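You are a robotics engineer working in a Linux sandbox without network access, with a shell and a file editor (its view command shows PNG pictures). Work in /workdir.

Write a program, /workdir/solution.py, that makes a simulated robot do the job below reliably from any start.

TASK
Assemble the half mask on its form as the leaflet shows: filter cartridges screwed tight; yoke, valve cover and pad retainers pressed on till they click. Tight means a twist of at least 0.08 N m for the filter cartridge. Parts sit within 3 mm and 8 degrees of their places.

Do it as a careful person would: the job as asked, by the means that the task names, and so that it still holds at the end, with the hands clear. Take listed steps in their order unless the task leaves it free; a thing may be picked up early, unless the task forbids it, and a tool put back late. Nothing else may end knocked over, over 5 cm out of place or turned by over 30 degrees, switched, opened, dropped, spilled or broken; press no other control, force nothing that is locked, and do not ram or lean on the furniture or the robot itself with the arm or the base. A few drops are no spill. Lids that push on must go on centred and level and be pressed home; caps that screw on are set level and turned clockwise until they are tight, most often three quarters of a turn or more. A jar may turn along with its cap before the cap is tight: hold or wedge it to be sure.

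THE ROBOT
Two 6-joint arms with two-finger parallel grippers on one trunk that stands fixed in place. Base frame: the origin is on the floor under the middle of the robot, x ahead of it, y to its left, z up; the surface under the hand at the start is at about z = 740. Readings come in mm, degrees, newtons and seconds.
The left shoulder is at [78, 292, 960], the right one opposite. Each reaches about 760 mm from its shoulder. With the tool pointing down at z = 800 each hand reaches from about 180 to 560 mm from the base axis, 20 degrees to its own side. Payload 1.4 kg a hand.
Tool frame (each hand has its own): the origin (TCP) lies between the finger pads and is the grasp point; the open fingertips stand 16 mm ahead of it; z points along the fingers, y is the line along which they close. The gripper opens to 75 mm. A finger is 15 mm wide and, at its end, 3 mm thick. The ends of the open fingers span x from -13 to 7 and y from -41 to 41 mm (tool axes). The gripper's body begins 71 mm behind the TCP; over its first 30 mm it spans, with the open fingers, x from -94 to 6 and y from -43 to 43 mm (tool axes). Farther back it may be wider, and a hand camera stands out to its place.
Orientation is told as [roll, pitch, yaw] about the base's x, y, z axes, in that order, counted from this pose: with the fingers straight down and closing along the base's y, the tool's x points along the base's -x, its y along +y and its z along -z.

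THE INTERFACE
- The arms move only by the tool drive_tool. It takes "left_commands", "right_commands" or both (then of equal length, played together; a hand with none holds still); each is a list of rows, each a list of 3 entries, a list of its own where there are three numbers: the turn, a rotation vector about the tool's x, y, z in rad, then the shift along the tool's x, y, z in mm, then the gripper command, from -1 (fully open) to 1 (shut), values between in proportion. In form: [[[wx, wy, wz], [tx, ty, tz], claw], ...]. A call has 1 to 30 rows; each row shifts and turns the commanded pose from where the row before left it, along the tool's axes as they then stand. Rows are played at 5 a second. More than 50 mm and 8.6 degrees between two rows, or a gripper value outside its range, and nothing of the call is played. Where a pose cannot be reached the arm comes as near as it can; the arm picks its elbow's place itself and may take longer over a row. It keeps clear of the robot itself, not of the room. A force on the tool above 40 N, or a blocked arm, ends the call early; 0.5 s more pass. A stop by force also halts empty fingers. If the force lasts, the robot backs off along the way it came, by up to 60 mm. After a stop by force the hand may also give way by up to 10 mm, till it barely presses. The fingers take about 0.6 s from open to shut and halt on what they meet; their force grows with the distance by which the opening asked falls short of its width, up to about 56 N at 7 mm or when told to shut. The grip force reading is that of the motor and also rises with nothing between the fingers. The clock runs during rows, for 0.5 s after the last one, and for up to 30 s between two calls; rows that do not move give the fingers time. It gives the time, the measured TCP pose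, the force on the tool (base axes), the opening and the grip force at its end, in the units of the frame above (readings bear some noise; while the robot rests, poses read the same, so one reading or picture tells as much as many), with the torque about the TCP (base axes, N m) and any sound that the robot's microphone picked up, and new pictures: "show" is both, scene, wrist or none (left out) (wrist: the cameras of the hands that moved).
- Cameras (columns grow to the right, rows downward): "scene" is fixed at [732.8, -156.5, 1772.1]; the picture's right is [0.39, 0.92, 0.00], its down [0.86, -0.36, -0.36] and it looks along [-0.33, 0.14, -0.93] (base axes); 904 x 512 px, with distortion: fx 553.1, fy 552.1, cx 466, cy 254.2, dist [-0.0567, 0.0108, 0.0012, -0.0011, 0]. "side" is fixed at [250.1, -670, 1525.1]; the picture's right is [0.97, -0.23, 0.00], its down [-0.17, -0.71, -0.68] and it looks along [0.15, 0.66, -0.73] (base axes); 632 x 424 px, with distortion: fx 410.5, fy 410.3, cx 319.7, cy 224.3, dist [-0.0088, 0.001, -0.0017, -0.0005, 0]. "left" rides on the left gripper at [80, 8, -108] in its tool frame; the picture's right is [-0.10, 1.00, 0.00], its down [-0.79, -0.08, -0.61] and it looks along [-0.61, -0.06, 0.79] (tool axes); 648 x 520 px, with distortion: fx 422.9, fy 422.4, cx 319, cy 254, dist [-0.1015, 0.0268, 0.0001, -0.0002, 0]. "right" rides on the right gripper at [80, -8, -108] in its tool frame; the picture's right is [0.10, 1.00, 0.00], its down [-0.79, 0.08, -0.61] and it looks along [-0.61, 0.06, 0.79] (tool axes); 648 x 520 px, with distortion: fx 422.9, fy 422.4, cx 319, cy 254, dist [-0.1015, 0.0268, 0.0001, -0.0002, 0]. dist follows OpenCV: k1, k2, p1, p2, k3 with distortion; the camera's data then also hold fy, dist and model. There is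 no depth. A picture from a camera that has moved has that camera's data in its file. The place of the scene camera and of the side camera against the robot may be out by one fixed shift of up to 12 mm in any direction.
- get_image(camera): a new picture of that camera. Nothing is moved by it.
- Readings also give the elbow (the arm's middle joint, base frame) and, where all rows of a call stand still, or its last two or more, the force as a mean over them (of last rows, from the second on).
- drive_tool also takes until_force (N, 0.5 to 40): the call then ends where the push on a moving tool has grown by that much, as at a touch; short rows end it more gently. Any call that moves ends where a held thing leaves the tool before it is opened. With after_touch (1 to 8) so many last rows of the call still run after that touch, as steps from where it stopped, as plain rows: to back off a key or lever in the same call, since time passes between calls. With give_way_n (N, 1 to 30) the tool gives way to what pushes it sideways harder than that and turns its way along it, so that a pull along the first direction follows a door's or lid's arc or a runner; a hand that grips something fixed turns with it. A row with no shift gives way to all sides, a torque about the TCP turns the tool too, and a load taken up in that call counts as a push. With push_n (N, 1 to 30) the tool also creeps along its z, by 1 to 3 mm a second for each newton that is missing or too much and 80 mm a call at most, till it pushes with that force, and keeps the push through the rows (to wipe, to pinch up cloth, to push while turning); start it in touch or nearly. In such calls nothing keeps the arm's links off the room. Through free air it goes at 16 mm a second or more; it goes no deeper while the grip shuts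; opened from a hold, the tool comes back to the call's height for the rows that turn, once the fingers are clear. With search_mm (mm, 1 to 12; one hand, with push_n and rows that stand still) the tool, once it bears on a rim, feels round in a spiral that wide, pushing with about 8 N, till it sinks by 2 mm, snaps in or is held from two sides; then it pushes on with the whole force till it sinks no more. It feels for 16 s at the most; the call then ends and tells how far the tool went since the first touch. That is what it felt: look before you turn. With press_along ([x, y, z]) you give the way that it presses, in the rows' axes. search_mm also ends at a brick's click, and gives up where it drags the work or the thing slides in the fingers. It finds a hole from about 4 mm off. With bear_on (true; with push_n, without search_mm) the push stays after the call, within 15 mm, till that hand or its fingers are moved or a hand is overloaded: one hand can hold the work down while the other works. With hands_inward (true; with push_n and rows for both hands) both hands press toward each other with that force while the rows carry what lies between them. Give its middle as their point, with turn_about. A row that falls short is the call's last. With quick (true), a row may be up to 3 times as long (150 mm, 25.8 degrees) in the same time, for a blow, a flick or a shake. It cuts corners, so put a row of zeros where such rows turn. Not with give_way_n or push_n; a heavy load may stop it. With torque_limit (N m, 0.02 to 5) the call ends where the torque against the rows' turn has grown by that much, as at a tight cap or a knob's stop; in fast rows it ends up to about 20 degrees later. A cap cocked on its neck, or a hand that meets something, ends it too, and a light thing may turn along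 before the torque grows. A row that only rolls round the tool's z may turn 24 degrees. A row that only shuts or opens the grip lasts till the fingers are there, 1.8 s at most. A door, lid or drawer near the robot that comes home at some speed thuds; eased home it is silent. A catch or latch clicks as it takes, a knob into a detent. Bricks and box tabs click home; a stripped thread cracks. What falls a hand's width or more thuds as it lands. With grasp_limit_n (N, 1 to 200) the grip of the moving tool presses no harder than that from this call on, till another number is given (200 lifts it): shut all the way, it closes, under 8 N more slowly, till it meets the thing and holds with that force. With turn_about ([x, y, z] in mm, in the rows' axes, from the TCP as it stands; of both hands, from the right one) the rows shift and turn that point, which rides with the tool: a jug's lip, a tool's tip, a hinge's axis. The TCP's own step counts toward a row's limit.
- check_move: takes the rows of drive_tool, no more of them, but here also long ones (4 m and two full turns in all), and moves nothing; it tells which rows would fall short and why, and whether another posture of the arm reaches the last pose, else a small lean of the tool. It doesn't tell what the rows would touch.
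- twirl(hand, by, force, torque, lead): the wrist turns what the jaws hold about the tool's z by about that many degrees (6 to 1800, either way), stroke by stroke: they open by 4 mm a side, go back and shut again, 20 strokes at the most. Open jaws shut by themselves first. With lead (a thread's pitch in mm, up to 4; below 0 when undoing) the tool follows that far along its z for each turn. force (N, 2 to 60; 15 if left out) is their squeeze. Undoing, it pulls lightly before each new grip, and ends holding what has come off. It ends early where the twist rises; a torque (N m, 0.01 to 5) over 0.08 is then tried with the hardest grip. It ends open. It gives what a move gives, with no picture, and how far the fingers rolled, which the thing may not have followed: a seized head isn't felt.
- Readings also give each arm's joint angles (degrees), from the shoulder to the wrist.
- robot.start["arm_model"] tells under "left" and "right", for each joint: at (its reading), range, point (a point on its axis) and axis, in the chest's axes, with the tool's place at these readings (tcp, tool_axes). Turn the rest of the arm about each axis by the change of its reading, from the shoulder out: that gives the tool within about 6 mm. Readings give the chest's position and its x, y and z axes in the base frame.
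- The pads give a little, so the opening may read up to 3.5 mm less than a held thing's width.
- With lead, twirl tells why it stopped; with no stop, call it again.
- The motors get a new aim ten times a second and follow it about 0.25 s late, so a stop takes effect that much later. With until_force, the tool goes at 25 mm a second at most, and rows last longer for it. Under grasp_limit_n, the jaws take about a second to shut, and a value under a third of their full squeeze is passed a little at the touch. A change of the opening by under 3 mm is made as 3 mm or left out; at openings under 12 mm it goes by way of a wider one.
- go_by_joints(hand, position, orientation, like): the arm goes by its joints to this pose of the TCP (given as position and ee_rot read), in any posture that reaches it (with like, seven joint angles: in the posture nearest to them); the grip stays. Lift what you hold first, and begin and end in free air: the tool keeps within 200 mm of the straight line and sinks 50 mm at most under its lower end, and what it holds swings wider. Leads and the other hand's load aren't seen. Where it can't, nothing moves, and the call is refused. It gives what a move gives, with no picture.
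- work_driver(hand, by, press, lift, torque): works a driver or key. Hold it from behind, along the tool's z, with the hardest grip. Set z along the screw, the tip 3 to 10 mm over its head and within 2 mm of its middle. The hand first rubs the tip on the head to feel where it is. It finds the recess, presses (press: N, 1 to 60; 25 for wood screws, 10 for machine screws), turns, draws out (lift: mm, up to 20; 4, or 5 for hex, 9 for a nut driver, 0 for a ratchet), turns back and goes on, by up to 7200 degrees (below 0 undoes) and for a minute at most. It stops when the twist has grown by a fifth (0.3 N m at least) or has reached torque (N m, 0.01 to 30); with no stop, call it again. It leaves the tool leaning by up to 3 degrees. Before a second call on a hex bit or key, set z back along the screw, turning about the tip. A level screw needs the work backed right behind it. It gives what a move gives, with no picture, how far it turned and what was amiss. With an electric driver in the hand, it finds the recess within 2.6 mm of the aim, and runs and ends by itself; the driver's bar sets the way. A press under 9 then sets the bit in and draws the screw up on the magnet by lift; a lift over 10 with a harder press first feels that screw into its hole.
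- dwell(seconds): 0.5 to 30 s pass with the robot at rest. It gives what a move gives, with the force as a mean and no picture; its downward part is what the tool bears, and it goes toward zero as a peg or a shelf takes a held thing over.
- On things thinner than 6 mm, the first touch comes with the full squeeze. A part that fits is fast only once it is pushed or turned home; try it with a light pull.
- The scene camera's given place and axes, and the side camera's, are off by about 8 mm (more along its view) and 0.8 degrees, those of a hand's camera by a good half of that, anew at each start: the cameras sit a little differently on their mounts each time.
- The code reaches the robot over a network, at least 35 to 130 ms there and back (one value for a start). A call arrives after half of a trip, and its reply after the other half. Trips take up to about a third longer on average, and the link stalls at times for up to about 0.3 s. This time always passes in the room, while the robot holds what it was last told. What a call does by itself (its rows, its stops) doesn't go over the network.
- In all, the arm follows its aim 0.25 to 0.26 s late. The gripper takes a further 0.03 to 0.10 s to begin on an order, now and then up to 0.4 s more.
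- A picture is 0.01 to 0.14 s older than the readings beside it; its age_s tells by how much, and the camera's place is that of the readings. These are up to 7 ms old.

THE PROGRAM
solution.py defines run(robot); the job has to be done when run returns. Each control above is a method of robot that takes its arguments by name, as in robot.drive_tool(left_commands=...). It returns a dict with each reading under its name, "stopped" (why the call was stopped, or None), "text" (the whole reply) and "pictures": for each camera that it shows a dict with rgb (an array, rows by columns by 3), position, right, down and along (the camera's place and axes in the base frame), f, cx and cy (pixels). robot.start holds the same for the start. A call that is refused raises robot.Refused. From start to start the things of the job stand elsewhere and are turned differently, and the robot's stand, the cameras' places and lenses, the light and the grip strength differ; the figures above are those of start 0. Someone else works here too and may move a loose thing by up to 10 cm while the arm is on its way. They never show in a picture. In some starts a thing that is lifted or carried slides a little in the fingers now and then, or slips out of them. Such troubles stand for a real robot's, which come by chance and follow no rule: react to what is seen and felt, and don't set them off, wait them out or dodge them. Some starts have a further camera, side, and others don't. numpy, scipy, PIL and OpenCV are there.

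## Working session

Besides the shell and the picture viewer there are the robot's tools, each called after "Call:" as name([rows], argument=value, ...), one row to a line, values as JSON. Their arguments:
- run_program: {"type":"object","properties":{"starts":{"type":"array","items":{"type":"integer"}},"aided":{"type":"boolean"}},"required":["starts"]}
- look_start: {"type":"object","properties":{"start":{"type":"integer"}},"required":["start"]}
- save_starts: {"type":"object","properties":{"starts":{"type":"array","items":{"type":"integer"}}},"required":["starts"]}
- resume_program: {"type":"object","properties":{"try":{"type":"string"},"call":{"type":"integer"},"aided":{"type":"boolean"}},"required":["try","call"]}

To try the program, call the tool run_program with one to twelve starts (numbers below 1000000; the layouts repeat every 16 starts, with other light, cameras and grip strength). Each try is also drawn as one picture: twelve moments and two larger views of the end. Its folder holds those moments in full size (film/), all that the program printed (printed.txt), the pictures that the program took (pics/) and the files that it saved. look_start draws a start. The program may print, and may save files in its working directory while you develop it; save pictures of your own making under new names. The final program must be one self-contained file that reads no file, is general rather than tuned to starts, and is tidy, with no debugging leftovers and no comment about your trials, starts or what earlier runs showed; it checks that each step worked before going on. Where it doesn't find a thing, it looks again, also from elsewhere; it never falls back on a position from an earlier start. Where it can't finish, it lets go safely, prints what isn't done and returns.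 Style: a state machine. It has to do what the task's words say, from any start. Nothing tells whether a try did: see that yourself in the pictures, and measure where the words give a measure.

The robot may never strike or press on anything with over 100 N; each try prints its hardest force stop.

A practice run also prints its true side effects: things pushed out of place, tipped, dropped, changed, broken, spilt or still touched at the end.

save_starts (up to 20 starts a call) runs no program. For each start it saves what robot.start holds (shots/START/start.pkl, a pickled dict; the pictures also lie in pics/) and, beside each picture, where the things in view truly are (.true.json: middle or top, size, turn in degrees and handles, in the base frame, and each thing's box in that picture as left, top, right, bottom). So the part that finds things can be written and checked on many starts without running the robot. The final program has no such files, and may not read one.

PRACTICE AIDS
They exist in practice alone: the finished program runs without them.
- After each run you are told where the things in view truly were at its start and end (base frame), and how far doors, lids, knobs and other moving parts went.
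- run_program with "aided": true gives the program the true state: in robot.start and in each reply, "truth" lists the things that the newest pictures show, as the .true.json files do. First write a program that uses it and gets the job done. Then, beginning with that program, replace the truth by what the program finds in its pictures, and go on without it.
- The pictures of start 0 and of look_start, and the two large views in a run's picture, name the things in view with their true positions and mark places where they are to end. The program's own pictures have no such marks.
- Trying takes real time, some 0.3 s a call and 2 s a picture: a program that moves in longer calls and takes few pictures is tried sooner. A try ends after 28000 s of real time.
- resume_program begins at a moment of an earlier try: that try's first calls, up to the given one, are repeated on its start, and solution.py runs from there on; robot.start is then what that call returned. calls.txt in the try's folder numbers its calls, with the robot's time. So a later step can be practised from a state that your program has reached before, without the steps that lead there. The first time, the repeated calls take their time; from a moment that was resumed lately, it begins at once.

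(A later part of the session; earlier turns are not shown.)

```bash
cd /workdir/dev; cat src/s70_bench.py
```

```text
# ---------------------------------------------------------------- looking, reaching and carrying

class Bench:
    """The two arms at the table, with everything that is known to stand on it."""

    STAND = [(0, 0, 0, 168, 435, 12, 872), (60, 300, 0, 0, 0, 50, 1010), (60, -300, 0, 0, 0, 50, 1010)]
    CRUISE = 82.0

    def __init__(self, robot, kinds):
        self.robot, self.room = robot, Map()
        readings = dict(robot.start)
        self.arms = {hand: Arm(robot, readings, self.room, hand) for hand in SIDE}
        self.things, self.clutter, self.mirages = [Thing(kind, self.room) for kind in kinds], None, []
        self.extent = {hand: 420.0 for hand in SIDE}
        self.openness = self.read_table(self.scene(robot.start)).openness()

    def all(self, kind, *states):
        return [thing for thing in self.things if thing.kind is kind and (thing.state in states or not states)]

    # ---- free space

    def lumps(self, without=()):
        """All obstacles. There may be a wall wherever the table is not known to go on."""
        walls = [(500, side * (self.extent[hand] + 175), 0, 900, 200, 0, 3000) for hand, side in SIDE.items()]
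        return np.vstack(self.STAND + walls + (self.clutter or []) + [t.kind.lumps_at(t.place) for t in self.things if t.standing and t not in without])

    def room_for(self, arm, poses, width, without=(), load=None):
        """Clearance (mm) of the hand, and of what it holds, at each pose. The fingertips may come down to the table."""
        points = hand_points(arm.hand, width)
        spheres = carried(poses, points if load is None else np.vstack([points, load]))
        lumps = self.lumps(without)
        middle, size = poses[:, :2, 3].mean(0), np.ptp(poses[:, :2, 3], axis=0).max() + 260
        near = np.hypot(*(lumps[:, :2] - middle).T) < size + np.hypot(*lumps[:, 3:5].T) + lumps[:, 5]
        lumps = np.vstack([self.STAND, lumps[near]])
        gaps = np.concatenate([clearances(part, lumps).min(-1) for part in np.array_split(spheres, len(poses) // 60 + 1)])
        upper = points[:, 2] < -30
        return np.minimum(gaps, (spheres[:, :len(points)][:, upper, 2] - points[upper, 3]).min(-1) - self.room.table)

    def comfort(self, arm, poses, width, without=(), rise=30.0):
        """How well an arm takes each pose and comes down to it; below zero where it cannot."""
        above = poses.copy()
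        above[:, 2, 3] += rise
        free = np.minimum(arm.slack(poses), arm.slack(above) + 1.5) - 2
        score, fit = np.full(len(poses), -99.0), free > 0
        if fit.any():
            gap = np.minimum(self.room_for(arm, poses[fit], width, without), self.room_for(arm, above[fit], width, without)) - 3
            least, roll = np.minimum(free[fit], gap * 1.5), joints_for(arm.hand, poses[fit])[:, 5]
            score[fit] = np.where(least > 0, 1 + 14 * np.tanh(least / 14) + 4 * np.exp(-(roll / 60) ** 2), -99)
        return score

    def way(self, arm, T, without=(), speed=40.0):
        """Joint angles that lead to a pose by rising, swinging over at a safe height and coming down; None if there is no free way."""
        start, load = arm.tool, arm.load_points()
        points = np.vstack([hand_points(arm.hand, arm.width), load])

        def via(end, height, inward):
            spheres = carried(end, points)
            lift = Z * max(0.0, self.room.table + height - (spheres[:, 2] - spheres[:, 3]).min())
            out = unit((end[:3, 3] - waist(arm.hand)) * (1, 1, 0))
            options = [turned(moved(end, lift - out * inward), np.cross(out, Z) * lean * DEG, end[:3, 3] + lift) for lean in (0, 15, 30)]
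            options += [moved(end, lift - out * back) for back in (15, 30, 60, 100)]
            return next((V for V in options if arm.slack(V) > 0.5), None)

        best = (-np.inf, None)
        for height, inward in itertools.product((self.CRUISE, 125, 160, 200), (0, -40, 50)):
            first, last = via(start, height, inward), via(T, height, inward)
            if first is None or last is None:
                continue
            qa, qb = joints_for(arm.hand, first), joints_for(arm.hand, last)
            over = qa + (qb - qa) * eased(int(max(apart(first, last)[0], 5 * np.abs(qb - qa).max()) / speed * 1.3) + 1)[:, None]
            up = arm.line(start, first, 25)
            path = np.vstack([up, over, arm.line(last, T, 25)])
            if np.isnan(path).any():
                continue
            poses = np.array([chain(arm.hand, q)[0] for q in path])
            if arm.slack(poses).min() < min(0, arm.slack(start) - 1, arm.slack(T) - 1):
                continue
            ends = self.room_for(arm, np.array([start, T]), arm.width, without, load)
            wanted = np.min([gap - 2 + 0.15 * np.linalg.norm(poses[:, :3, 3] - end[:3, 3], axis=1) for gap, end in zip(ends, (start, T))], 0)
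            spheres = carried(poses[len(up):][:len(over)], points)
            margin = min((self.room_for(arm, poses, arm.width, without, load) - np.minimum(wanted, 22)).min(),
                         (spheres[..., 2] - spheres[..., 3]).min() - self.room.table - self.CRUISE + 10)
            best = max(best, (margin, path), key=lambda option: option[0])
            if margin >= 0:
                break
        return best[1] if best[0] > -8 else None

    def travel(self, arm, T):
        way = self.way(arm, T)
        if way is None:
            raise Trouble("there is no free way")
        arm.go(way)

    def approach(self, arm, T, height):
        """Travel to a height over a pose, or as near to that height as the arm reaches."""
        heights = [h for h in np.linspace(height, min(height, 20), 8) if arm.slack(raised(T, h)) > 0.5]
        if not heights:
            raise Trouble("a pose is out of reach")
        self.travel(arm, raised(T, heights[0]))

    def back_off(self, arm):
        """Rise from whatever the hand may touch."""
        arm.drift = np.eye(4)
        heights = [h for h in (30, 20, 10) if arm.slack(raised(arm.tool, h)) > 0]
        if heights and arm.tool[2, 3] < self.room.table + 150:
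            arm.move(raised(arm.tool, heights[0]), speed=6)

    def park(self, arm, aside=390):
        T = pose((225, min(aside, self.extent[arm.hand] - 125) * SIDE[arm.hand], 960), leaning(0, 5))
        if apart(arm.tool, T)[0] > 25:
            self.travel(arm, T)

    def use(self, arm):
        """An arm, with the other one out of its way."""
        self.park(next(other for other in self.arms.values() if other is not arm))
        return arm

    def nearest_arm(self, point):
        return self.arms["left" if point[1] > 0 else "right"]

    def look_at(self, arm, point, turn=0.0, distance=300.0):
        """Bring a hand's camera to face a point from about that far, and take a picture; None if it cannot."""
        bearing = bearing_of(point - waist(arm.hand))
        options = [(leaning(bearing + turn * k, tilt), distance * far) for far in (1, 1.2, 1.5) for k in (1, 0.5, 0) for tilt in (5, 15, 25, -10, -25)]
        poses = np.array([pose(point - R @ (arm.eye[:3, 3] + far * np.array([-0.45, 0, 0.89])), R) for R, far in options])
        usable = (arm.slack(poses) > 6) & (self.room_for(arm, poses, 75) > 25) & (poses[:, 2, 3] > self.room.table + 95)
        self.use(arm).grip(75)
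        way = next((way for way in (self.way(arm, T) for T in poses[usable][:4]) if way is not None), None)
        if way is None:
            return None
        arm.go(way)
        return arm.view()

    # ---- sight

    def hiders(self, view, arm, thing, T):
        """Other things that may stand between the camera and a thing at T (camera frame)."""
        back = inv(arm.seen_tool() @ view.tool)
        others = [(t.kind, back @ t.place) for t in self.things if t is not thing and t.standing and t.kind.shape.solids]
        if arm.load and arm.load is not thing:
            others.append((arm.load.kind, inv(view.tool) @ arm.in_hand))

        def in_the_way(kind, place):
            (a, ra), (b, rb) = [(apply(P, Z * k.height / 2), np.hypot(k.radius, k.height / 2)) for k, P in ((kind, place), (thing.kind, T))]
            da, db = np.linalg.norm(a), np.linalg.norm(b)
            return da - ra < db + rb and np.arccos(np.clip(a @ b / da / db, -1, 1)) < ra / da + rb / db

        return [(kind.shape, place) for kind, place in others if in_the_way(kind, place)]

    def fit(self, arm, view, thing, turn=0.0):
        """Fit a thing in a hand's picture, near where the map has it."""
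        T, S, _ = self.room.predict(view, thing.slot)
        if thing.state == "stray":
            T, S = T @ thing.lean, S + spread(T @ thing.lean, 0, (5, 5, 0))
        search = int(np.clip(3 * np.sqrt(S[3, 3] + S[4, 4]) * view.focal[0] / max(T[2, 3], 60), 6, 70))
        hiders, fits = self.hiders(view, arm, thing, T), []
        for reaches in ((7, 4, 3), (22, 16, 11, 7, 4, 3))[:1 + (search > 25)]:
            fits.append(Fit(view, thing.kind.shape, T @ upright((0, 0, 0), turn), S, search, hiders, reaches=reaches))
            if fits[0].score > 0.82:
                break
        return max(fits, key=lambda fit: fit.score)

    def see(self, arm, view, thing):
        """A good fit of a thing, which also corrects the map and the arm's drift; else None."""
        fit = self.fit(arm, view, thing)
        if fit.score < (0.42 if thing.state == "fixed" and thing.kind.radius > 25 else 0.55) or fit.count < 20 or fit.surprise > 6:
            return None
        if thing.state == "stray":
            thing.stands(self.room.camera(view) @ fit.T, 3, 3, "stray")
        else:
            self.room.learn(view, thing.slot, fit)
        arm.drift = thing.place @ inv(fit.T) @ inv(self.room.camera(view))
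        return fit

    def see_anew(self, arm, view, thing):
        """See a loose thing that may have been shifted a little, or whose turn may have been misjudged."""
        thing.loosen(4)
        if thing.kind.period and thing.standing and self.fit(arm, view, thing).score < 0.62:
            place = thing.place
            thing.stands(place, 10)
            scores = {}
            for turn in sorted(np.arange(-thing.kind.period / 2, thing.kind.period / 2, 15), key=lambda turn: (abs(wrap(turn, 90)) > 20, abs(turn))):
                scores[turn] = self.fit(arm, view, thing, turn).score
                if scores[turn] > 0.68:
                    break
            thing.stands(place @ upright((0, 0, 0), max(scores, key=scores.get)), 10)
        return self.see(arm, view, thing)

    def see_all(self, arm, view):
        """See whatever stands well inside a picture, the largest first; gives the things that were seen."""
        found = []
        for thing in sorted((t for t in self.things if t.standing and t.kind is not LEAFLET), key=lambda t: -t.kind.radius):
            seen = apply(inv(self.room.camera(view)) @ thing.place, circle(0.7 * thing.kind.radius, 0))
            if view.shows(seen).mean() > 0.7 and seen[:, 2].mean() < 450 and self.see(arm, view, thing):
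                found.append(thing)
        return found

    def see_load(self, arm, view):
        """Fit the held thing, which tells how it lies in the hand. A slip makes for a wider search."""
        kind, back = arm.load.kind, inv(view.tool)
        hiders, best = self.hiders(view, arm, arm.load, back @ arm.in_hand), None
        for guess, shift, turn in ((arm.gripped, 0.7, 2), (arm.in_hand, 2, 5), (arm.in_hand, 5, 10)):
            T = back @ guess
            S = spread(T, shift, np.multiply((1, 1, bool(kind.period)), turn))
            fits = [Fit(view, shape, T, S, int(7 * shift), hiders, back @ arm.in_hand, (7, 4, 3) if shift < 1 else (12, 8, 5, 3)) for shape in arm.shapes]
            fit, shape = max(zip(fits, arm.shapes), key=lambda pair: pair[0].score)
            if fit.count >= 15 and fit.score > (best.score + 0.06 if best else 0.5):
                best, arm.shapes = fit, [shape]
                if shift > 1:
                    arm.gripped = view.tool @ fit.T
            if best and best.score > 0.62 and best.surprise < 3:
                break
        if best:
            arm.in_hand = view.tool @ best.T
        return best

    # ---- finding

    def scene(self, reply):
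        """The scene camera's picture in a reply, with the arms marked."""
        picture = Picture(reply["pictures"]["scene"])
        picture.pose = stepped(picture.pose, self.room.state[Map.SCENE])
        for arm in self.arms.values():
            picture.mask_balls(arm_balls(arm.hand, arm.q, arm.width))
        return picture

    def read_table(self, picture):
        survey = Survey(picture, self.room.table)
        self.extent = {hand: max(far, self.extent[hand]) for hand, far in survey.extent().items()}
        return survey

    def pictures(self):
        """Ever more pictures of the table: the scene camera's with the arms here and there, then the hands'."""
        for aside in (390, 170):
            for arm in self.arms.values():
                self.park(arm, aside)
            yield self.scene(self.robot.get_image(camera="scene"))
        yield from self.hand_views()

    def hand_views(self, first=()):
        """The hands' pictures of the `first` (point, turn, distance), then of the whole table."""
        table = [(np.array([x, y, self.room.table]), 0, 380) for y in (420, 140, -140, -420) for x in (360, 620)]
        for point, turn, distance in [*first, *table]:
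            view = self.look_at(self.nearest_arm(point), point, turn, distance)
            if view:
                view.pose = self.room.camera(view)
                yield view

    def survey(self, needed, wary=None):
        """Find the things that are not fixed yet; look on from elsewhere while one of the `needed` kinds is short.
        A part of the kind `wary` may have overturned, so only plain sightings count for it."""
        sought, sightings, first = [t for t in self.things if t.state in ("missing", "loose", "stray")], [], None
        kinds = list(dict.fromkeys(t.kind for t in sought))
        for count, picture in enumerate(self.pictures()):
            survey = self.read_table(picture)
            sightings = distinct(sightings + [s for s in survey.find(kinds) if self.believable(s, s.kind is wary)])
            first = first or survey
            sure = [s.kind for s in sightings if s.score > (0.45, 0.3, 0.25)[min(count, 2)]]
            if all(sure.count(kind) >= sum(t.kind is kind for t in sought) for kind in (kinds if count == 0 else needed)):
                break
        for kind in kinds:
            things = [t for t in sought if t.kind is kind]
            self.assign(things, [s for s in sightings if s.kind is kind][:len(things)])
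        self.openness = first.openness()
        if self.clutter is None:
            standing = [t for t in self.things if t.standing]
            self.clutter = first.clutter(standing)
            self.extent = {hand: max([far] + [SIDE[hand] * t.place[1, 3] + 130 for t in standing]) for hand, far in self.extent.items()}

    def believable(self, sighting, wary):
        at = sighting.place[:3, 3]
        fixtures = [t for t in self.things if t.state == "fixed" and t.kind in (FORM, LEAFLET)]
        known = any(apart(t.place, sighting.place)[0] < 12 for t in self.all(sighting.kind, "loose"))
        mirages = sum(kind is sighting.kind and np.linalg.norm(spot - at) < 25 for kind, spot in self.mirages)
        doubtful = wary and not known and (sighting.score < 0.4 or mirages)
        return mirages < 2 and not doubtful and not any(covers(t.kind, t.place, at) for t in fixtures)

    def assign(self, things, sightings):
        """Things that are sighted where the map has them stay; the others take the remaining sightings."""
        for thing in list(things):
            same = [s for s in sightings if thing.standing and apart(s.place, thing.place)[0] < 12]
            if same:
                things.remove(thing)
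                sightings.remove(same[0])
        for thing, sighting in itertools.zip_longest(things, sightings):
            if sighting is None:
                thing.state = "missing"
            else:
                by_hand = sighting.picture.tool is not None
                thing.stands(sighting.place, 12 if by_hand else 4, state="fixed" if thing.kind in (FORM, LEAFLET) else "loose")
                if not by_hand:
                    self.room.tie_to_scene(thing.slot, sighting.picture.pose)

    # ---- finding a part that has fallen

    def hunt(self, thing):
        """Look for a part in any pose, first where it was last known. One that is seen from two sides is stray, or loose again."""
        kind, last = thing.kind, np.minimum(thing.place[:3, 3], (np.inf, np.inf, self.room.table + 50))
        clues = self.clues(kind, self.scene(self.robot.get_image(camera="scene")), last)
        for view in self.hand_views([(point, turn, 250) for turn in (0, 40) for point in [*clues[:1], last, *clues[1:3]]]):
            arm = self.arms[view.hand]
            for clue in self.clues(kind, view, last):
                score, place = self.fit_anyhow(arm, view, thing, clue)
                middle = apply(place, kind.middle)
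                if score < 0.55 or not self.possible(kind, middle, middle):
                    continue
                thing.stands(place, 10, 8, "stray")
                second = self.look_at(arm, middle, -30, 200)
                if second and self.see(arm, second, thing):
                    if lean_of(thing.place) < 6 and thing.place[2, 3] < self.room.table + 5:
                        thing.stands(upright((*thing.place[:2, 3], self.room.table), yaw_of(thing.place)), 4)
                    return True
                break
        thing.stands(pose(last), 50, state="missing")
        return False

    def clues(self, kind, picture, last):
        """Where a part's middle may be: on a patch of the table that is no longer bare, or on whatever lies under a patch of its colour."""
        survey, eye, found = Survey(picture, self.room.table), picture.pose[:3, 3], []
        patches = sorted(survey.seeds(kind, "other", 40), key=lambda seed: np.linalg.norm(seed - last))
        coloured = (survey.seeds(kind, "magenta") if kind is CARTRIDGE else []) + survey.seeds(kind)
        for seeds, most in ((patches, 2), (coloured, 4)):
            for seed in seeds:
                line = seed + np.arange(160, -50, -2)[:, None] * (eye - seed) / (eye - seed)[2]
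                gaps, heights = clearances(np.c_[line, np.zeros(len(line))], self.lumps()), line[:, 2] - self.room.table
                middle = line[np.argmax(np.minimum(gaps, heights) < 0.45 * kind.height)]
                alone = gaps[heights > 0].min() > 0.5 * kind.radius and np.linalg.norm(seed - last) < 400
                new = len(found) < most and all(np.linalg.norm(middle - other) > kind.radius for other in found)
                if new and (alone or seeds is coloured) and self.possible(kind, middle, line):
                    found.append(middle)
        return found

    def possible(self, kind, middle, line):
        """Whether a part's middle can be there: neither inside another thing nor on the leaflet, with no known twin on the line of sight."""
        leaflet = all(clearances(np.r_[middle[:2], -1e3, 0], LEAFLET.lumps_at(t.place)) > 3 for t in self.all(LEAFLET, "fixed"))
        twins = all(np.linalg.norm(line - apply(t.place, kind.middle), axis=-1).min() > kind.radius for t in self.all(kind, "loose", "fixed"))
        return leaflet and twins and min(clearances(np.r_[middle, 0], self.lumps()), middle[2] - kind.middle[2] - self.room.table) > -8

    def fit_anyhow(self, arm, view, thing, middle):
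        """The best score and pose of a part that lies in any way near a point; in doubt it is right side up."""
        kind, back, found = thing.kind, inv(view.pose), []
        for place in kind.tumbles(middle):
            T = back @ place
            fit = Fit(view, kind.shape, T, spread(T, 12, (12, 12, 12 * bool(kind.period))), 40, self.hiders(view, arm, thing, T), reaches=(16, 10, 6, 4, 3))
            found.append(((fit.score - 0.0004 * lean_of(view.pose @ fit.T)) * (fit.count > 30), view.pose @ fit.T))
        return max(found, key=lambda fit: fit[0])
```

```bash
cd /workdir/dev; cat src/s90_job.py
```

```text
# ---------------------------------------------------------------- the job

def leaflet_seats(form):
    """The seats in the leaflet's order."""
    stand = Seat(FORM, None, (0, 0, 0), 0)
    stand.part = form
    mask = Seat(FACEPIECE, stand, (0, 0, PLATE[2]), 16, within=1.2)
    sides = [PORTS["left"], PORTS["right"]]
    cartridges = [Seat(CARTRIDGE, mask, (*port, 57.7), 9, rest=6, within=0.5, screwed=True) for port in sides]
    return [mask,
            Seat(YOKE, mask, (*LUG, 52), 10.1, rest=1.2, yaw=90, within=0.6, span=21, leans=tuple(range(-20, 21, 4))),
            Seat(OUTLET, mask, (*PORTS["chin"], 62.6), 4.1),
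            *[Seat(INLET, mask, (*port, 62.6), 4.1) for port in sides],
            Seat(COVER, mask, (*PORTS["chin"], 58.4), 8.3, rest=1.2, span=10),
            *cartridges,
            *[Seat(PAD, cartridge, (0, 0, 32), 4, within=0.8) for cartridge in cartridges],
            *[Seat(RETAINER, cartridge, (0, 0, 31.8), 5, rest=1.2, span=10) for cartridge in cartridges]]


State = enum.Enum("State", "SURVEY CALIBRATE CHOOSE HUNT DRAG FETCH STAGE OFFER INSPECT RETAKE PRESS SCREW RECOVER FINISH END")


class Job:
    """The state machine. Each state is a method that gives the next state; a Trouble leads to RECOVER."""

    PATIENCE = 10

    def __init__(self, robot):
        self.robot = robot
        self.bench = Bench(robot, [FORM, LEAFLET, FACEPIECE, YOKE, OUTLET, INLET, INLET, COVER] + 2 * [CARTRIDGE, PAD, RETAINER])
        self.seats = leaflet_seats(self.bench.all(FORM)[0])
        self.state, self.calibrated, self.hunted, self.shaken = State.SURVEY, False, False, False
        self.arm, self.thing, self.carry, self.clicked = None, None, None, False

    @property
    def seat(self):
        return next((seat for seat in self.seats if not seat.done), None)

    def step(self):
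        try:
            self.state = getattr(self, self.state.name.lower())()
        except (Trouble, ValueError, self.robot.Refused) as trouble:
            print(f"{self.state.name}: {trouble}")
            if self.state is State.FINISH:
                self.state = State.END
            elif self.seat is None or self.seat.troubles >= self.PATIENCE + 3:
                self.state = State.FINISH
            else:
                self.seat.troubles += 1
                self.state, self.shaken = State.RECOVER, self.shaken or self.state is State.OFFER

    # ---- finding the parts

    def survey(self):
        """After a trouble, a part that does not show plainly is left to the hunt, unless that has just failed."""
        bench, kind = self.bench, self.seat.kind
        if self.calibrated and self.seat.troubles and not self.hunted:
            bench.survey([], wary=kind)
        else:
            bench.survey([kind] if bench.all(FORM, "fixed") else [FORM, kind])
        if not bench.all(FORM, "fixed"):
            raise Trouble("the form is not to be seen")
        self.hunted = False
        return State.CHOOSE if self.calibrated else State.CALIBRATE

    def calibrate(self):
        """Each hand looks at the form from several sides, which tells its camera's place and its joints' offsets."""
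        bench, form = self.bench, self.bench.all(FORM)[0]
        for arm in bench.arms.values():
            found = 0
            for turn, distance in ((0, 290), (-35, 270), (35, 250)):
                view = bench.look_at(arm, raised(form.place, 20)[:3, 3], turn, distance)
                found += bool(view and form in bench.see_all(arm, view))
            if not found:
                raise Trouble("the form is not where it seemed to be")
        self.calibrated = True
        return State.SURVEY

    def choose(self):
        bench, seat = self.bench, self.seat
        if seat is None or seat.troubles >= self.PATIENCE:
            return State.FINISH
        if seat.part:
            return State.INSPECT
        plans = [(plan_rescue(bench, thing), thing) for thing in bench.all(seat.kind, "stray")] or self.clearings()
        if not plans and bench.all(seat.kind, "missing") and not self.hunted:
            return State.HUNT
        if not plans and self.shaken:
            self.doubt_unfastened()
            return State.CHOOSE
        plans = plans or [(plan_carry(bench, thing, seat), thing) for thing in bench.all(seat.kind, "loose")]
        if not plans:
            raise Trouble(f"no {seat.kind.name} is to be seen")
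        self.carry, self.thing = max(plans, key=lambda plan: plan[0].score)
        if self.carry.score < -90:
            return State.DRAG
        self.arm = bench.use(self.carry.arm)
        return State.FETCH

    def clearings(self):
        """Carries for the parts that stand close behind the form, where the mask would shut them in."""
        if self.seat.kind is not FACEPIECE or self.seat.troubles > 2:
            return []
        offsets = {t: (t.place - self.seat.place)[:2, 3] for t in self.bench.things if t.state == "loose" and t.kind is not FACEPIECE}
        plans = [(plan_clearing(self.bench, thing), thing) for thing, (x, y) in offsets.items() if x > 60 and np.hypot(x, y) < 160]
        return [(carry, thing) for carry, thing in plans if carry.score > -90]

    def doubt_unfastened(self):
        """After a mishap, the valves and pads that nothing holds down yet are to be inspected again."""
        self.shaken = False
        for seat in self.seats:
            if seat.done and seat.kind.softness:
                seat.done = any(other.done and (other.span or other.screwed) and other.base is seat.base
                                and np.allclose(other.local[:2, 3], seat.local[:2, 3]) for other in self.seats)

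    def hunt(self):
        self.seat.troubles += 1
        self.hunted, self.shaken = not self.bench.hunt(self.bench.all(self.seat.kind, "missing")[0]), True
        return State.CHOOSE

    # ---- carrying

    def find_again(self):
        """See the chosen part from nearby; tells whether it still lies as it was planned for."""
        thing, planned = self.thing, self.thing.place
        if not self.bench.see_anew(self.arm, self.arm.view(), thing):
            self.bench.mirages.append((thing.kind, thing.place[:3, 3]))
            thing.state = "missing"
            raise Trouble(f"the {thing.kind.name} is not where it was")
        return np.all(np.less(apart(planned, thing.place), 6))

    def drag(self):
        """Draw a part that no grip reaches over the table, with the shut fingertips behind it."""
        bench, thing = self.bench, self.thing
        arm, T, shift = plan_drag(bench, thing)
        self.arm, touch = bench.use(arm), inv(thing.place) @ T
        arm.grip(75)
        bench.approach(arm, T, thing.kind.height + 35)
        if not self.find_again():
            return State.CHOOSE
        T = thing.place @ touch
        arm.grip(0, grasp_limit_n=10)
        arm.settle(raised(T, thing.kind.height + 2), TIP, 1.5, 2.5, tries=3)
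        for goal, speed in ((T, 3), (moved(T, shift), 5), (moved(T, shift - 8 * unit(shift)), 3)):
            arm.move(goal, speed, free=False)
        arm.move(raised(arm.seen_tool(), 25), speed=6)
        thing.state = "missing"
        self.seat.troubles += 1
        return State.SURVEY

    def fetch(self):
        bench, arm, thing = self.bench, self.arm, self.thing
        kind, grip, width, stray = thing.kind, self.carry.grip, self.carry.width, thing.state == "stray"
        over = kind.height - kind.level + stray * 0.3 * width
        arm.grip(opening(width))
        thing.bad_grips.append(thing.place @ grip)
        bench.approach(arm, thing.place @ grip, over + 45)
        if not self.find_again():
            thing.bad_grips.pop()
            return State.CHOOSE
        for height in (over + 8, 0, 0, 0, 0):
            if apart(arm.seen_tool(), thing.place @ grip)[0] < 1.5:
                break
            arm.settle(raised(thing.place @ grip, height), within=2.5 if height else 1.0, level=3.0 if height else 1.3, tries=4)
            thing.loosen(0.3)
            if not bench.see(arm, arm.view(), thing) and height:
                raise Trouble(f"the {kind.name} is not where it was")
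        if kind.ledge:
            arm.grip(width + 3)
            arm.move(raised(thing.place @ grip, -kind.ledge), speed=2, free=False)
        arm.take(thing, grip, width)
        thing.bad_grips.clear()
        arm.move(raised(arm.seen_tool(), 25), speed=8)
        bench.see_load(arm, arm.view())
        return State.OFFER if self.carry.spot is None and not stray else State.STAGE

    def stage(self):
        """Set the held part down on the table, where it can be gripped anew. One that is not upright yet is looked for again."""
        bench, arm, thing = self.bench, self.arm, self.arm.load
        rest = plan_rest(bench, arm, plan_spot(bench, arm) if self.carry.spot is None else self.carry.spot)
        if rest is None:
            raise Trouble(f"the {thing.kind.name} cannot be set down")
        bench.approach(arm, rest @ inv(arm.in_hand), 22)
        bench.see_load(arm, arm.view())
        arm.move(raised(rest, -4) @ inv(arm.in_hand), speed=3, free=False)
        place = arm.seen_tool() @ arm.in_hand
        arm.relax()
        arm.let_go(16)
        thing.stands(upright((*place[:2, 3], bench.room.table), yaw_of(place)), 2.5)
        arm.move(raised(arm.seen_tool(), 28), speed=5)
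        if lean_of(place) > 20:
            thing.state, self.hunted = "missing", False
        else:
            bench.see_anew(arm, arm.view(), thing)
        return State.CHOOSE

    def sight(self, sunk=False):
        """The held part's pose against its seat, both from one picture. A sunk part may be hidden, and so may the form."""
        bench, arm, seat = self.bench, self.arm, self.seat
        for _ in range(3):
            view = arm.view()
            base, load = bench.see(arm, view, seat.base.part), bench.see_load(arm, view)
            if (base or seat.base.kind is FORM) and (load or sunk):
                return inv(seat.place) @ arm.seen_tool() @ arm.in_hand
            seat.base.part.loosen(2, 3 if seat.screwed else 0.5)
        raise Trouble(f"the {seat.kind.name} or its seat is not to be seen")

    def align(self, stance, height):
        """Bring the held part to rest right over its seat. A cartridge that its thread has caught meanwhile stays there."""
        arm, seat = self.arm, self.seat
        for tries in range(9):
            arm.settle(raised(seat.place, height) @ stance @ inv(arm.in_hand), arm.in_hand[:3, 3], seat.within, 2.0)
            miss = self.sight()[:3, 3] - raised(stance, height)[:3, 3]
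            if seat.screwed and miss[2] < seat.mouth - height:
                return arm.move(raised(arm.seen_tool(), -12), speed=3, free=False)
            if np.hypot(*miss[:2]) < seat.within + 0.04 * tries and abs(miss[2]) < 2.8:
                return
        raise Trouble(f"the {seat.kind.name} does not come to rest over its seat")

    def lower(self, stance):
        """Come down on the seat, less far if the part leans; gives None if it went in, else how it lies.
        One that snaps on may feel for its way."""
        arm, seat = self.arm, self.seat
        sunk = min(seat.mouth - 2.0, seat.rest + 4 + 0.25 * lean_of(stance))
        arm.move(raised(seat.place, seat.rest - 2.5 + 0.018 * lean_of(stance) ** 2) @ stance @ inv(arm.in_hand), speed=3, free=False)
        lie = self.sight(sunk=True)
        if lie[2, 3] > sunk and seat.span:
            arm.feel_for_seat()
            lie = self.sight(sunk=True)
            if sunk < lie[2, 3] < seat.mouth - 2:
                arm.move(raised(arm.seen_tool(), seat.rest - lie[2, 3]), speed=2, free=False)
                lie = self.sight(sunk=True)
        return None if lie[2, 3] < sunk else lie

    def offer(self):
        """Put the held part on its seat. A cartridge is let go just over its thread, which would else catch it with a jolt."""
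        bench, arm, seat = self.bench, self.arm, self.seat
        stance = plan_stance(bench, arm, seat.place, [seat.base.part], seat.leans)
        if stance is None:
            raise Trouble(f"the {seat.kind.name} lies badly in the hand")
        seat.base.part.loosen(0.5, 0.2)
        bench.approach(arm, seat.place @ stance @ inv(arm.in_hand), seat.mouth + 20)
        if seat.screwed:
            arm.grip(0, grasp_limit_n=10)
        self.sight()
        arm.heard = ""
        for _ in range(6):
            self.align(stance, seat.mouth + (7.5 if seat.screwed else 5))
            stuck = None if seat.screwed else self.lower(stance)
            if stuck is None:
                break
            off_the_rim = np.clip(12 * (stuck[:2, 2] - stance[:2, 2]), -0.7, 0.7)
            stance[:2, 3] = np.clip(stance[:2, 3] + off_the_rim, -1.4, 1.4)
            arm.move(raised(arm.seen_tool(), 12), speed=4)
        else:
            raise Trouble(f"the {seat.kind.name} does not go on")
        for _ in range(3 * (seat.kind is PAD)):
            sunk = seat.mouth + 0.5 - apply(inv(seat.place) @ arm.seen_tool(), TIP)[2]
            if sunk > 0:
                arm.move(raised(arm.seen_tool(), sunk + 0.6), speed=1.5, free=False)
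        seat.part, seat.hold = arm.load, (arm, stance @ inv(arm.in_hand), self.carry.width)
        if not seat.screwed:
            arm.relax()
        arm.let_go(5 if seat.screwed or seat.kind.softness else 11)
        seat.part.stands(raised(seat.place, seat.rest), 1, 2, "fixed")
        if seat.screwed:
            arm.grip(68)
        arm.move(raised(arm.seen_tool(), 25), speed=4)
        self.clicked = "snap" in arm.heard
        return State.INSPECT

    # ---- checking and fastening

    def measure(self, seat, arm, view):
        """A placed part's offset from its seat, both from one picture; None if either does not show."""
        seat.base.part.loosen(0.5, 0.2)
        seat.part.stands(raised(seat.place, seat.rest / 2), 1.5, 1 + seat.rest / 2, "fixed")
        base, part = self.bench.see(arm, view, seat.base.part), self.bench.see(arm, view, seat.part)
        return inv(base.T @ seat.local) @ part.T if base and part else None

    def seated(self, height, aside=2.5):
        """Whether the part is seen on its seat, at most that far over and beside it; if it is not, the hand looks from elsewhere too."""
        arm, seat = self.arm, self.seat
        for turn in (None, 0, 35, -35):
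            view = arm.view() if turn is None else self.bench.look_at(arm, seat.place[:3, 3], turn, 210)
            lie = view and self.measure(seat, arm, view)
            if lie is not None and np.hypot(*lie[:2, 3]) < aside and lie[2, 3] < height:
                return True
        return False

    def inspect(self):
        seat = self.seat
        self.arm = self.bench.use(seat.hold[0])
        if not (self.seated(6.5, 3.5) if seat.kind is YOKE and seat.troubles % 2 == 0 else self.seated(seat.rest + 2.2)):
            return State.RETAKE
        if seat.screwed or seat.span:
            return State.SCREW if seat.screwed else State.PRESS
        seat.done = True
        return State.CHOOSE

    def retake(self):
        """Grip a part that lies askew on its seat as it was held before, and lift it off to begin anew. If the fingers meet none, it is gone."""
        bench, seat = self.bench, self.seat
        (arm, grip, width), part, seat.part = seat.hold, seat.part, None
        print(f"The {seat.kind.name} is not on its seat.")
        seat.troubles += 1
        self.arm, self.shaken, part.state = bench.use(arm), True, "missing"
        arm.grip(opening(width))
        bench.approach(arm, seat.place @ grip, 45)
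        bench.see(arm, arm.view(), seat.base.part)
        part.stands(raised(seat.place, seat.rest + 2.5), 2, 2, "missing")
        arm.settle(part.place @ grip, within=1.2, level=2.0, tries=3)
        arm.take(part, grip, width)
        if seat.screwed:
            arm.move(turned(arm.seen_tool(), Z * 25 * DEG, part.place[:3, 3]), speed=10, free=False)
        arm.move(raised(arm.seen_tool(), 25), speed=4)
        bench.see_load(arm, arm.view())
        return State.RECOVER

    def press(self):
        """Push with the fingertips, ever harder, till the part clicks. The arm bears its hardest push only briefly: that is for later tries."""
        bench, seat = self.bench, self.seat
        part, height = seat.part, seat.kind.height + seat.rest
        arm, axes = plan_push(bench, apply(seat.place, Z * height), seat.span, [seat.base.part] + [s.part for s in self.seats if s.base is seat.base],
                              yaw_of(seat.base.part.place) if seat.kind.period else None)
        self.arm = bench.use(arm)

        def at(rise):
            return pose(apply(seat.place, Z * (height + rise)) - axes @ TIP, axes)

        hover = 5 + 1.8 * max(apply(inv(seat.place), part.place[:3, 3])[2] - seat.rest - 0.7, 0)
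        arm.grip(seat.span)
        bench.approach(arm, at(0), hover + 11)
        for _ in range(2):
            if not bench.see(arm, arm.view(), seat.base.part):
                raise Trouble(f"the seat of the {seat.kind.name} is not to be seen")
            arm.settle(at(hover), TIP, 1.0, 2.5)
        arm.heard = ""
        arm.move(at(-1), speed=3, free=False)
        T, force, stop = at(-1), 0, None
        slant, aims = (9, (6, 11, 15, 18, 34)) if seat.pressed else (5, (6, 10, 13, 16, 19, 22, 25, 30))
        way, seat.pressed = -Z + np.tan(slant * DEG) * unit((T[:3, 3] - waist(arm.hand)) * (1, 1, 0)), True
        for aim in aims:
            stop, force = arm.work([(T, way * f) for f in np.linspace(force, aim, 4)[1:]], TIP), aim
            if stop or "snap" in arm.heard or self.clicked and force > 12:
                break
        if not stop:
            arm.work([(T, way * f) for f in np.linspace(force, 0, 8)[1:]], TIP)
        arm.move(at(25))
        self.clicked |= "snap" in arm.heard
        if not self.clicked or not self.seated(2.2):
            raise Trouble(f"the {seat.kind.name} did not click home")
        seat.done = True
        return State.CHOOSE

    def screw(self):
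        """Turn a cartridge clockwise, stroke by stroke, till the twist stops the hand twice at the same place."""
        bench, seat = self.bench, self.seat
        part = seat.part
        arm, tilt, first, last = plan_strokes(bench, part)
        self.arm, home = bench.use(arm), part.kind.grip(0, 0, 0, tilt)
        point = apply(inv(home), 28 * Z)

        def at(azimuth):
            return upright(part.place[:3, 3], azimuth) @ home

        def stroke():
            start = yaw_of(arm.seen_tool() @ inv(home))
            arm.grip(0, grasp_limit_n=12)
            if abs(arm.width - part.kind.widths[0] + 1.5) > 5:
                raise Trouble("the fingers did not meet the cartridge")
            azimuths = start + (last - start) * eased(int(abs(last - start) / 3.6) + 1)
            arm.work([(at(start), -Z * force) for force in (2, 4)], point)
            stop = arm.work([(at(azimuth), -4 * Z) for azimuth in azimuths], point, torque_limit=0.25)
            end = yaw_of(arm.seen_tool() @ inv(home))
            if not stop:
                arm.work([(at(end), -Z * force) for force in (2, 0)], point)
            arm.grip(68)
            arm.follow(joints_for(arm.hand, inv(arm.drift) @ np.array([at(a) for a in end + (first - end) * eased(int(abs(first - end) / 6) + 2)])))
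            return start - end, stop

        arm.grip(68)
        bench.approach(arm, at(first), 28)
        turned_by, stops = 0.0, 0
        while stops < 2:
            part.loosen(0.5, 1)
            if not bench.see(arm, arm.view(), part) or turned_by > 1300:
                raise Trouble("the cartridge does not draw down its thread")
            arm.settle(at(first), within=1.0, level=2.0, tries=3)
            angle, stop = stroke()
            turned_by, stops = turned_by + angle, (stops + 1 if angle < 25 else 1) if stop else 0
        arm.move(raised(arm.seen_tool(), 28), speed=6)
        if not self.seated(2.0):
            raise Trouble("the cartridge is stuck over its seat")
        seat.done = True
        return State.CHOOSE

    # ---- troubles and the end

    def recover(self):
        """Back off; a part that is still in the hand goes down on the table."""
        bench = self.bench
        for arm in bench.arms.values():
            if arm.load:
                bench.back_off(arm)
                self.arm, self.carry = arm, Carry()
                return State.STAGE
        if self.arm:
            self.arm.grip(min(75, self.arm.width + 12))
            bench.back_off(self.arm)
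        return State.SURVEY

    def finish(self):
        for seat in self.seats:
            if not seat.done:
                print(f"Not done: the {seat.kind.name} is not fitted.")
        for arm in self.bench.arms.values():
            if arm.load:
                arm.let_go(12)
            self.bench.back_off(arm)
            self.bench.park(arm)
        return State.END


def run(robot):
    job = Job(robot)
    while job.state is not State.END:
        job.step()
```

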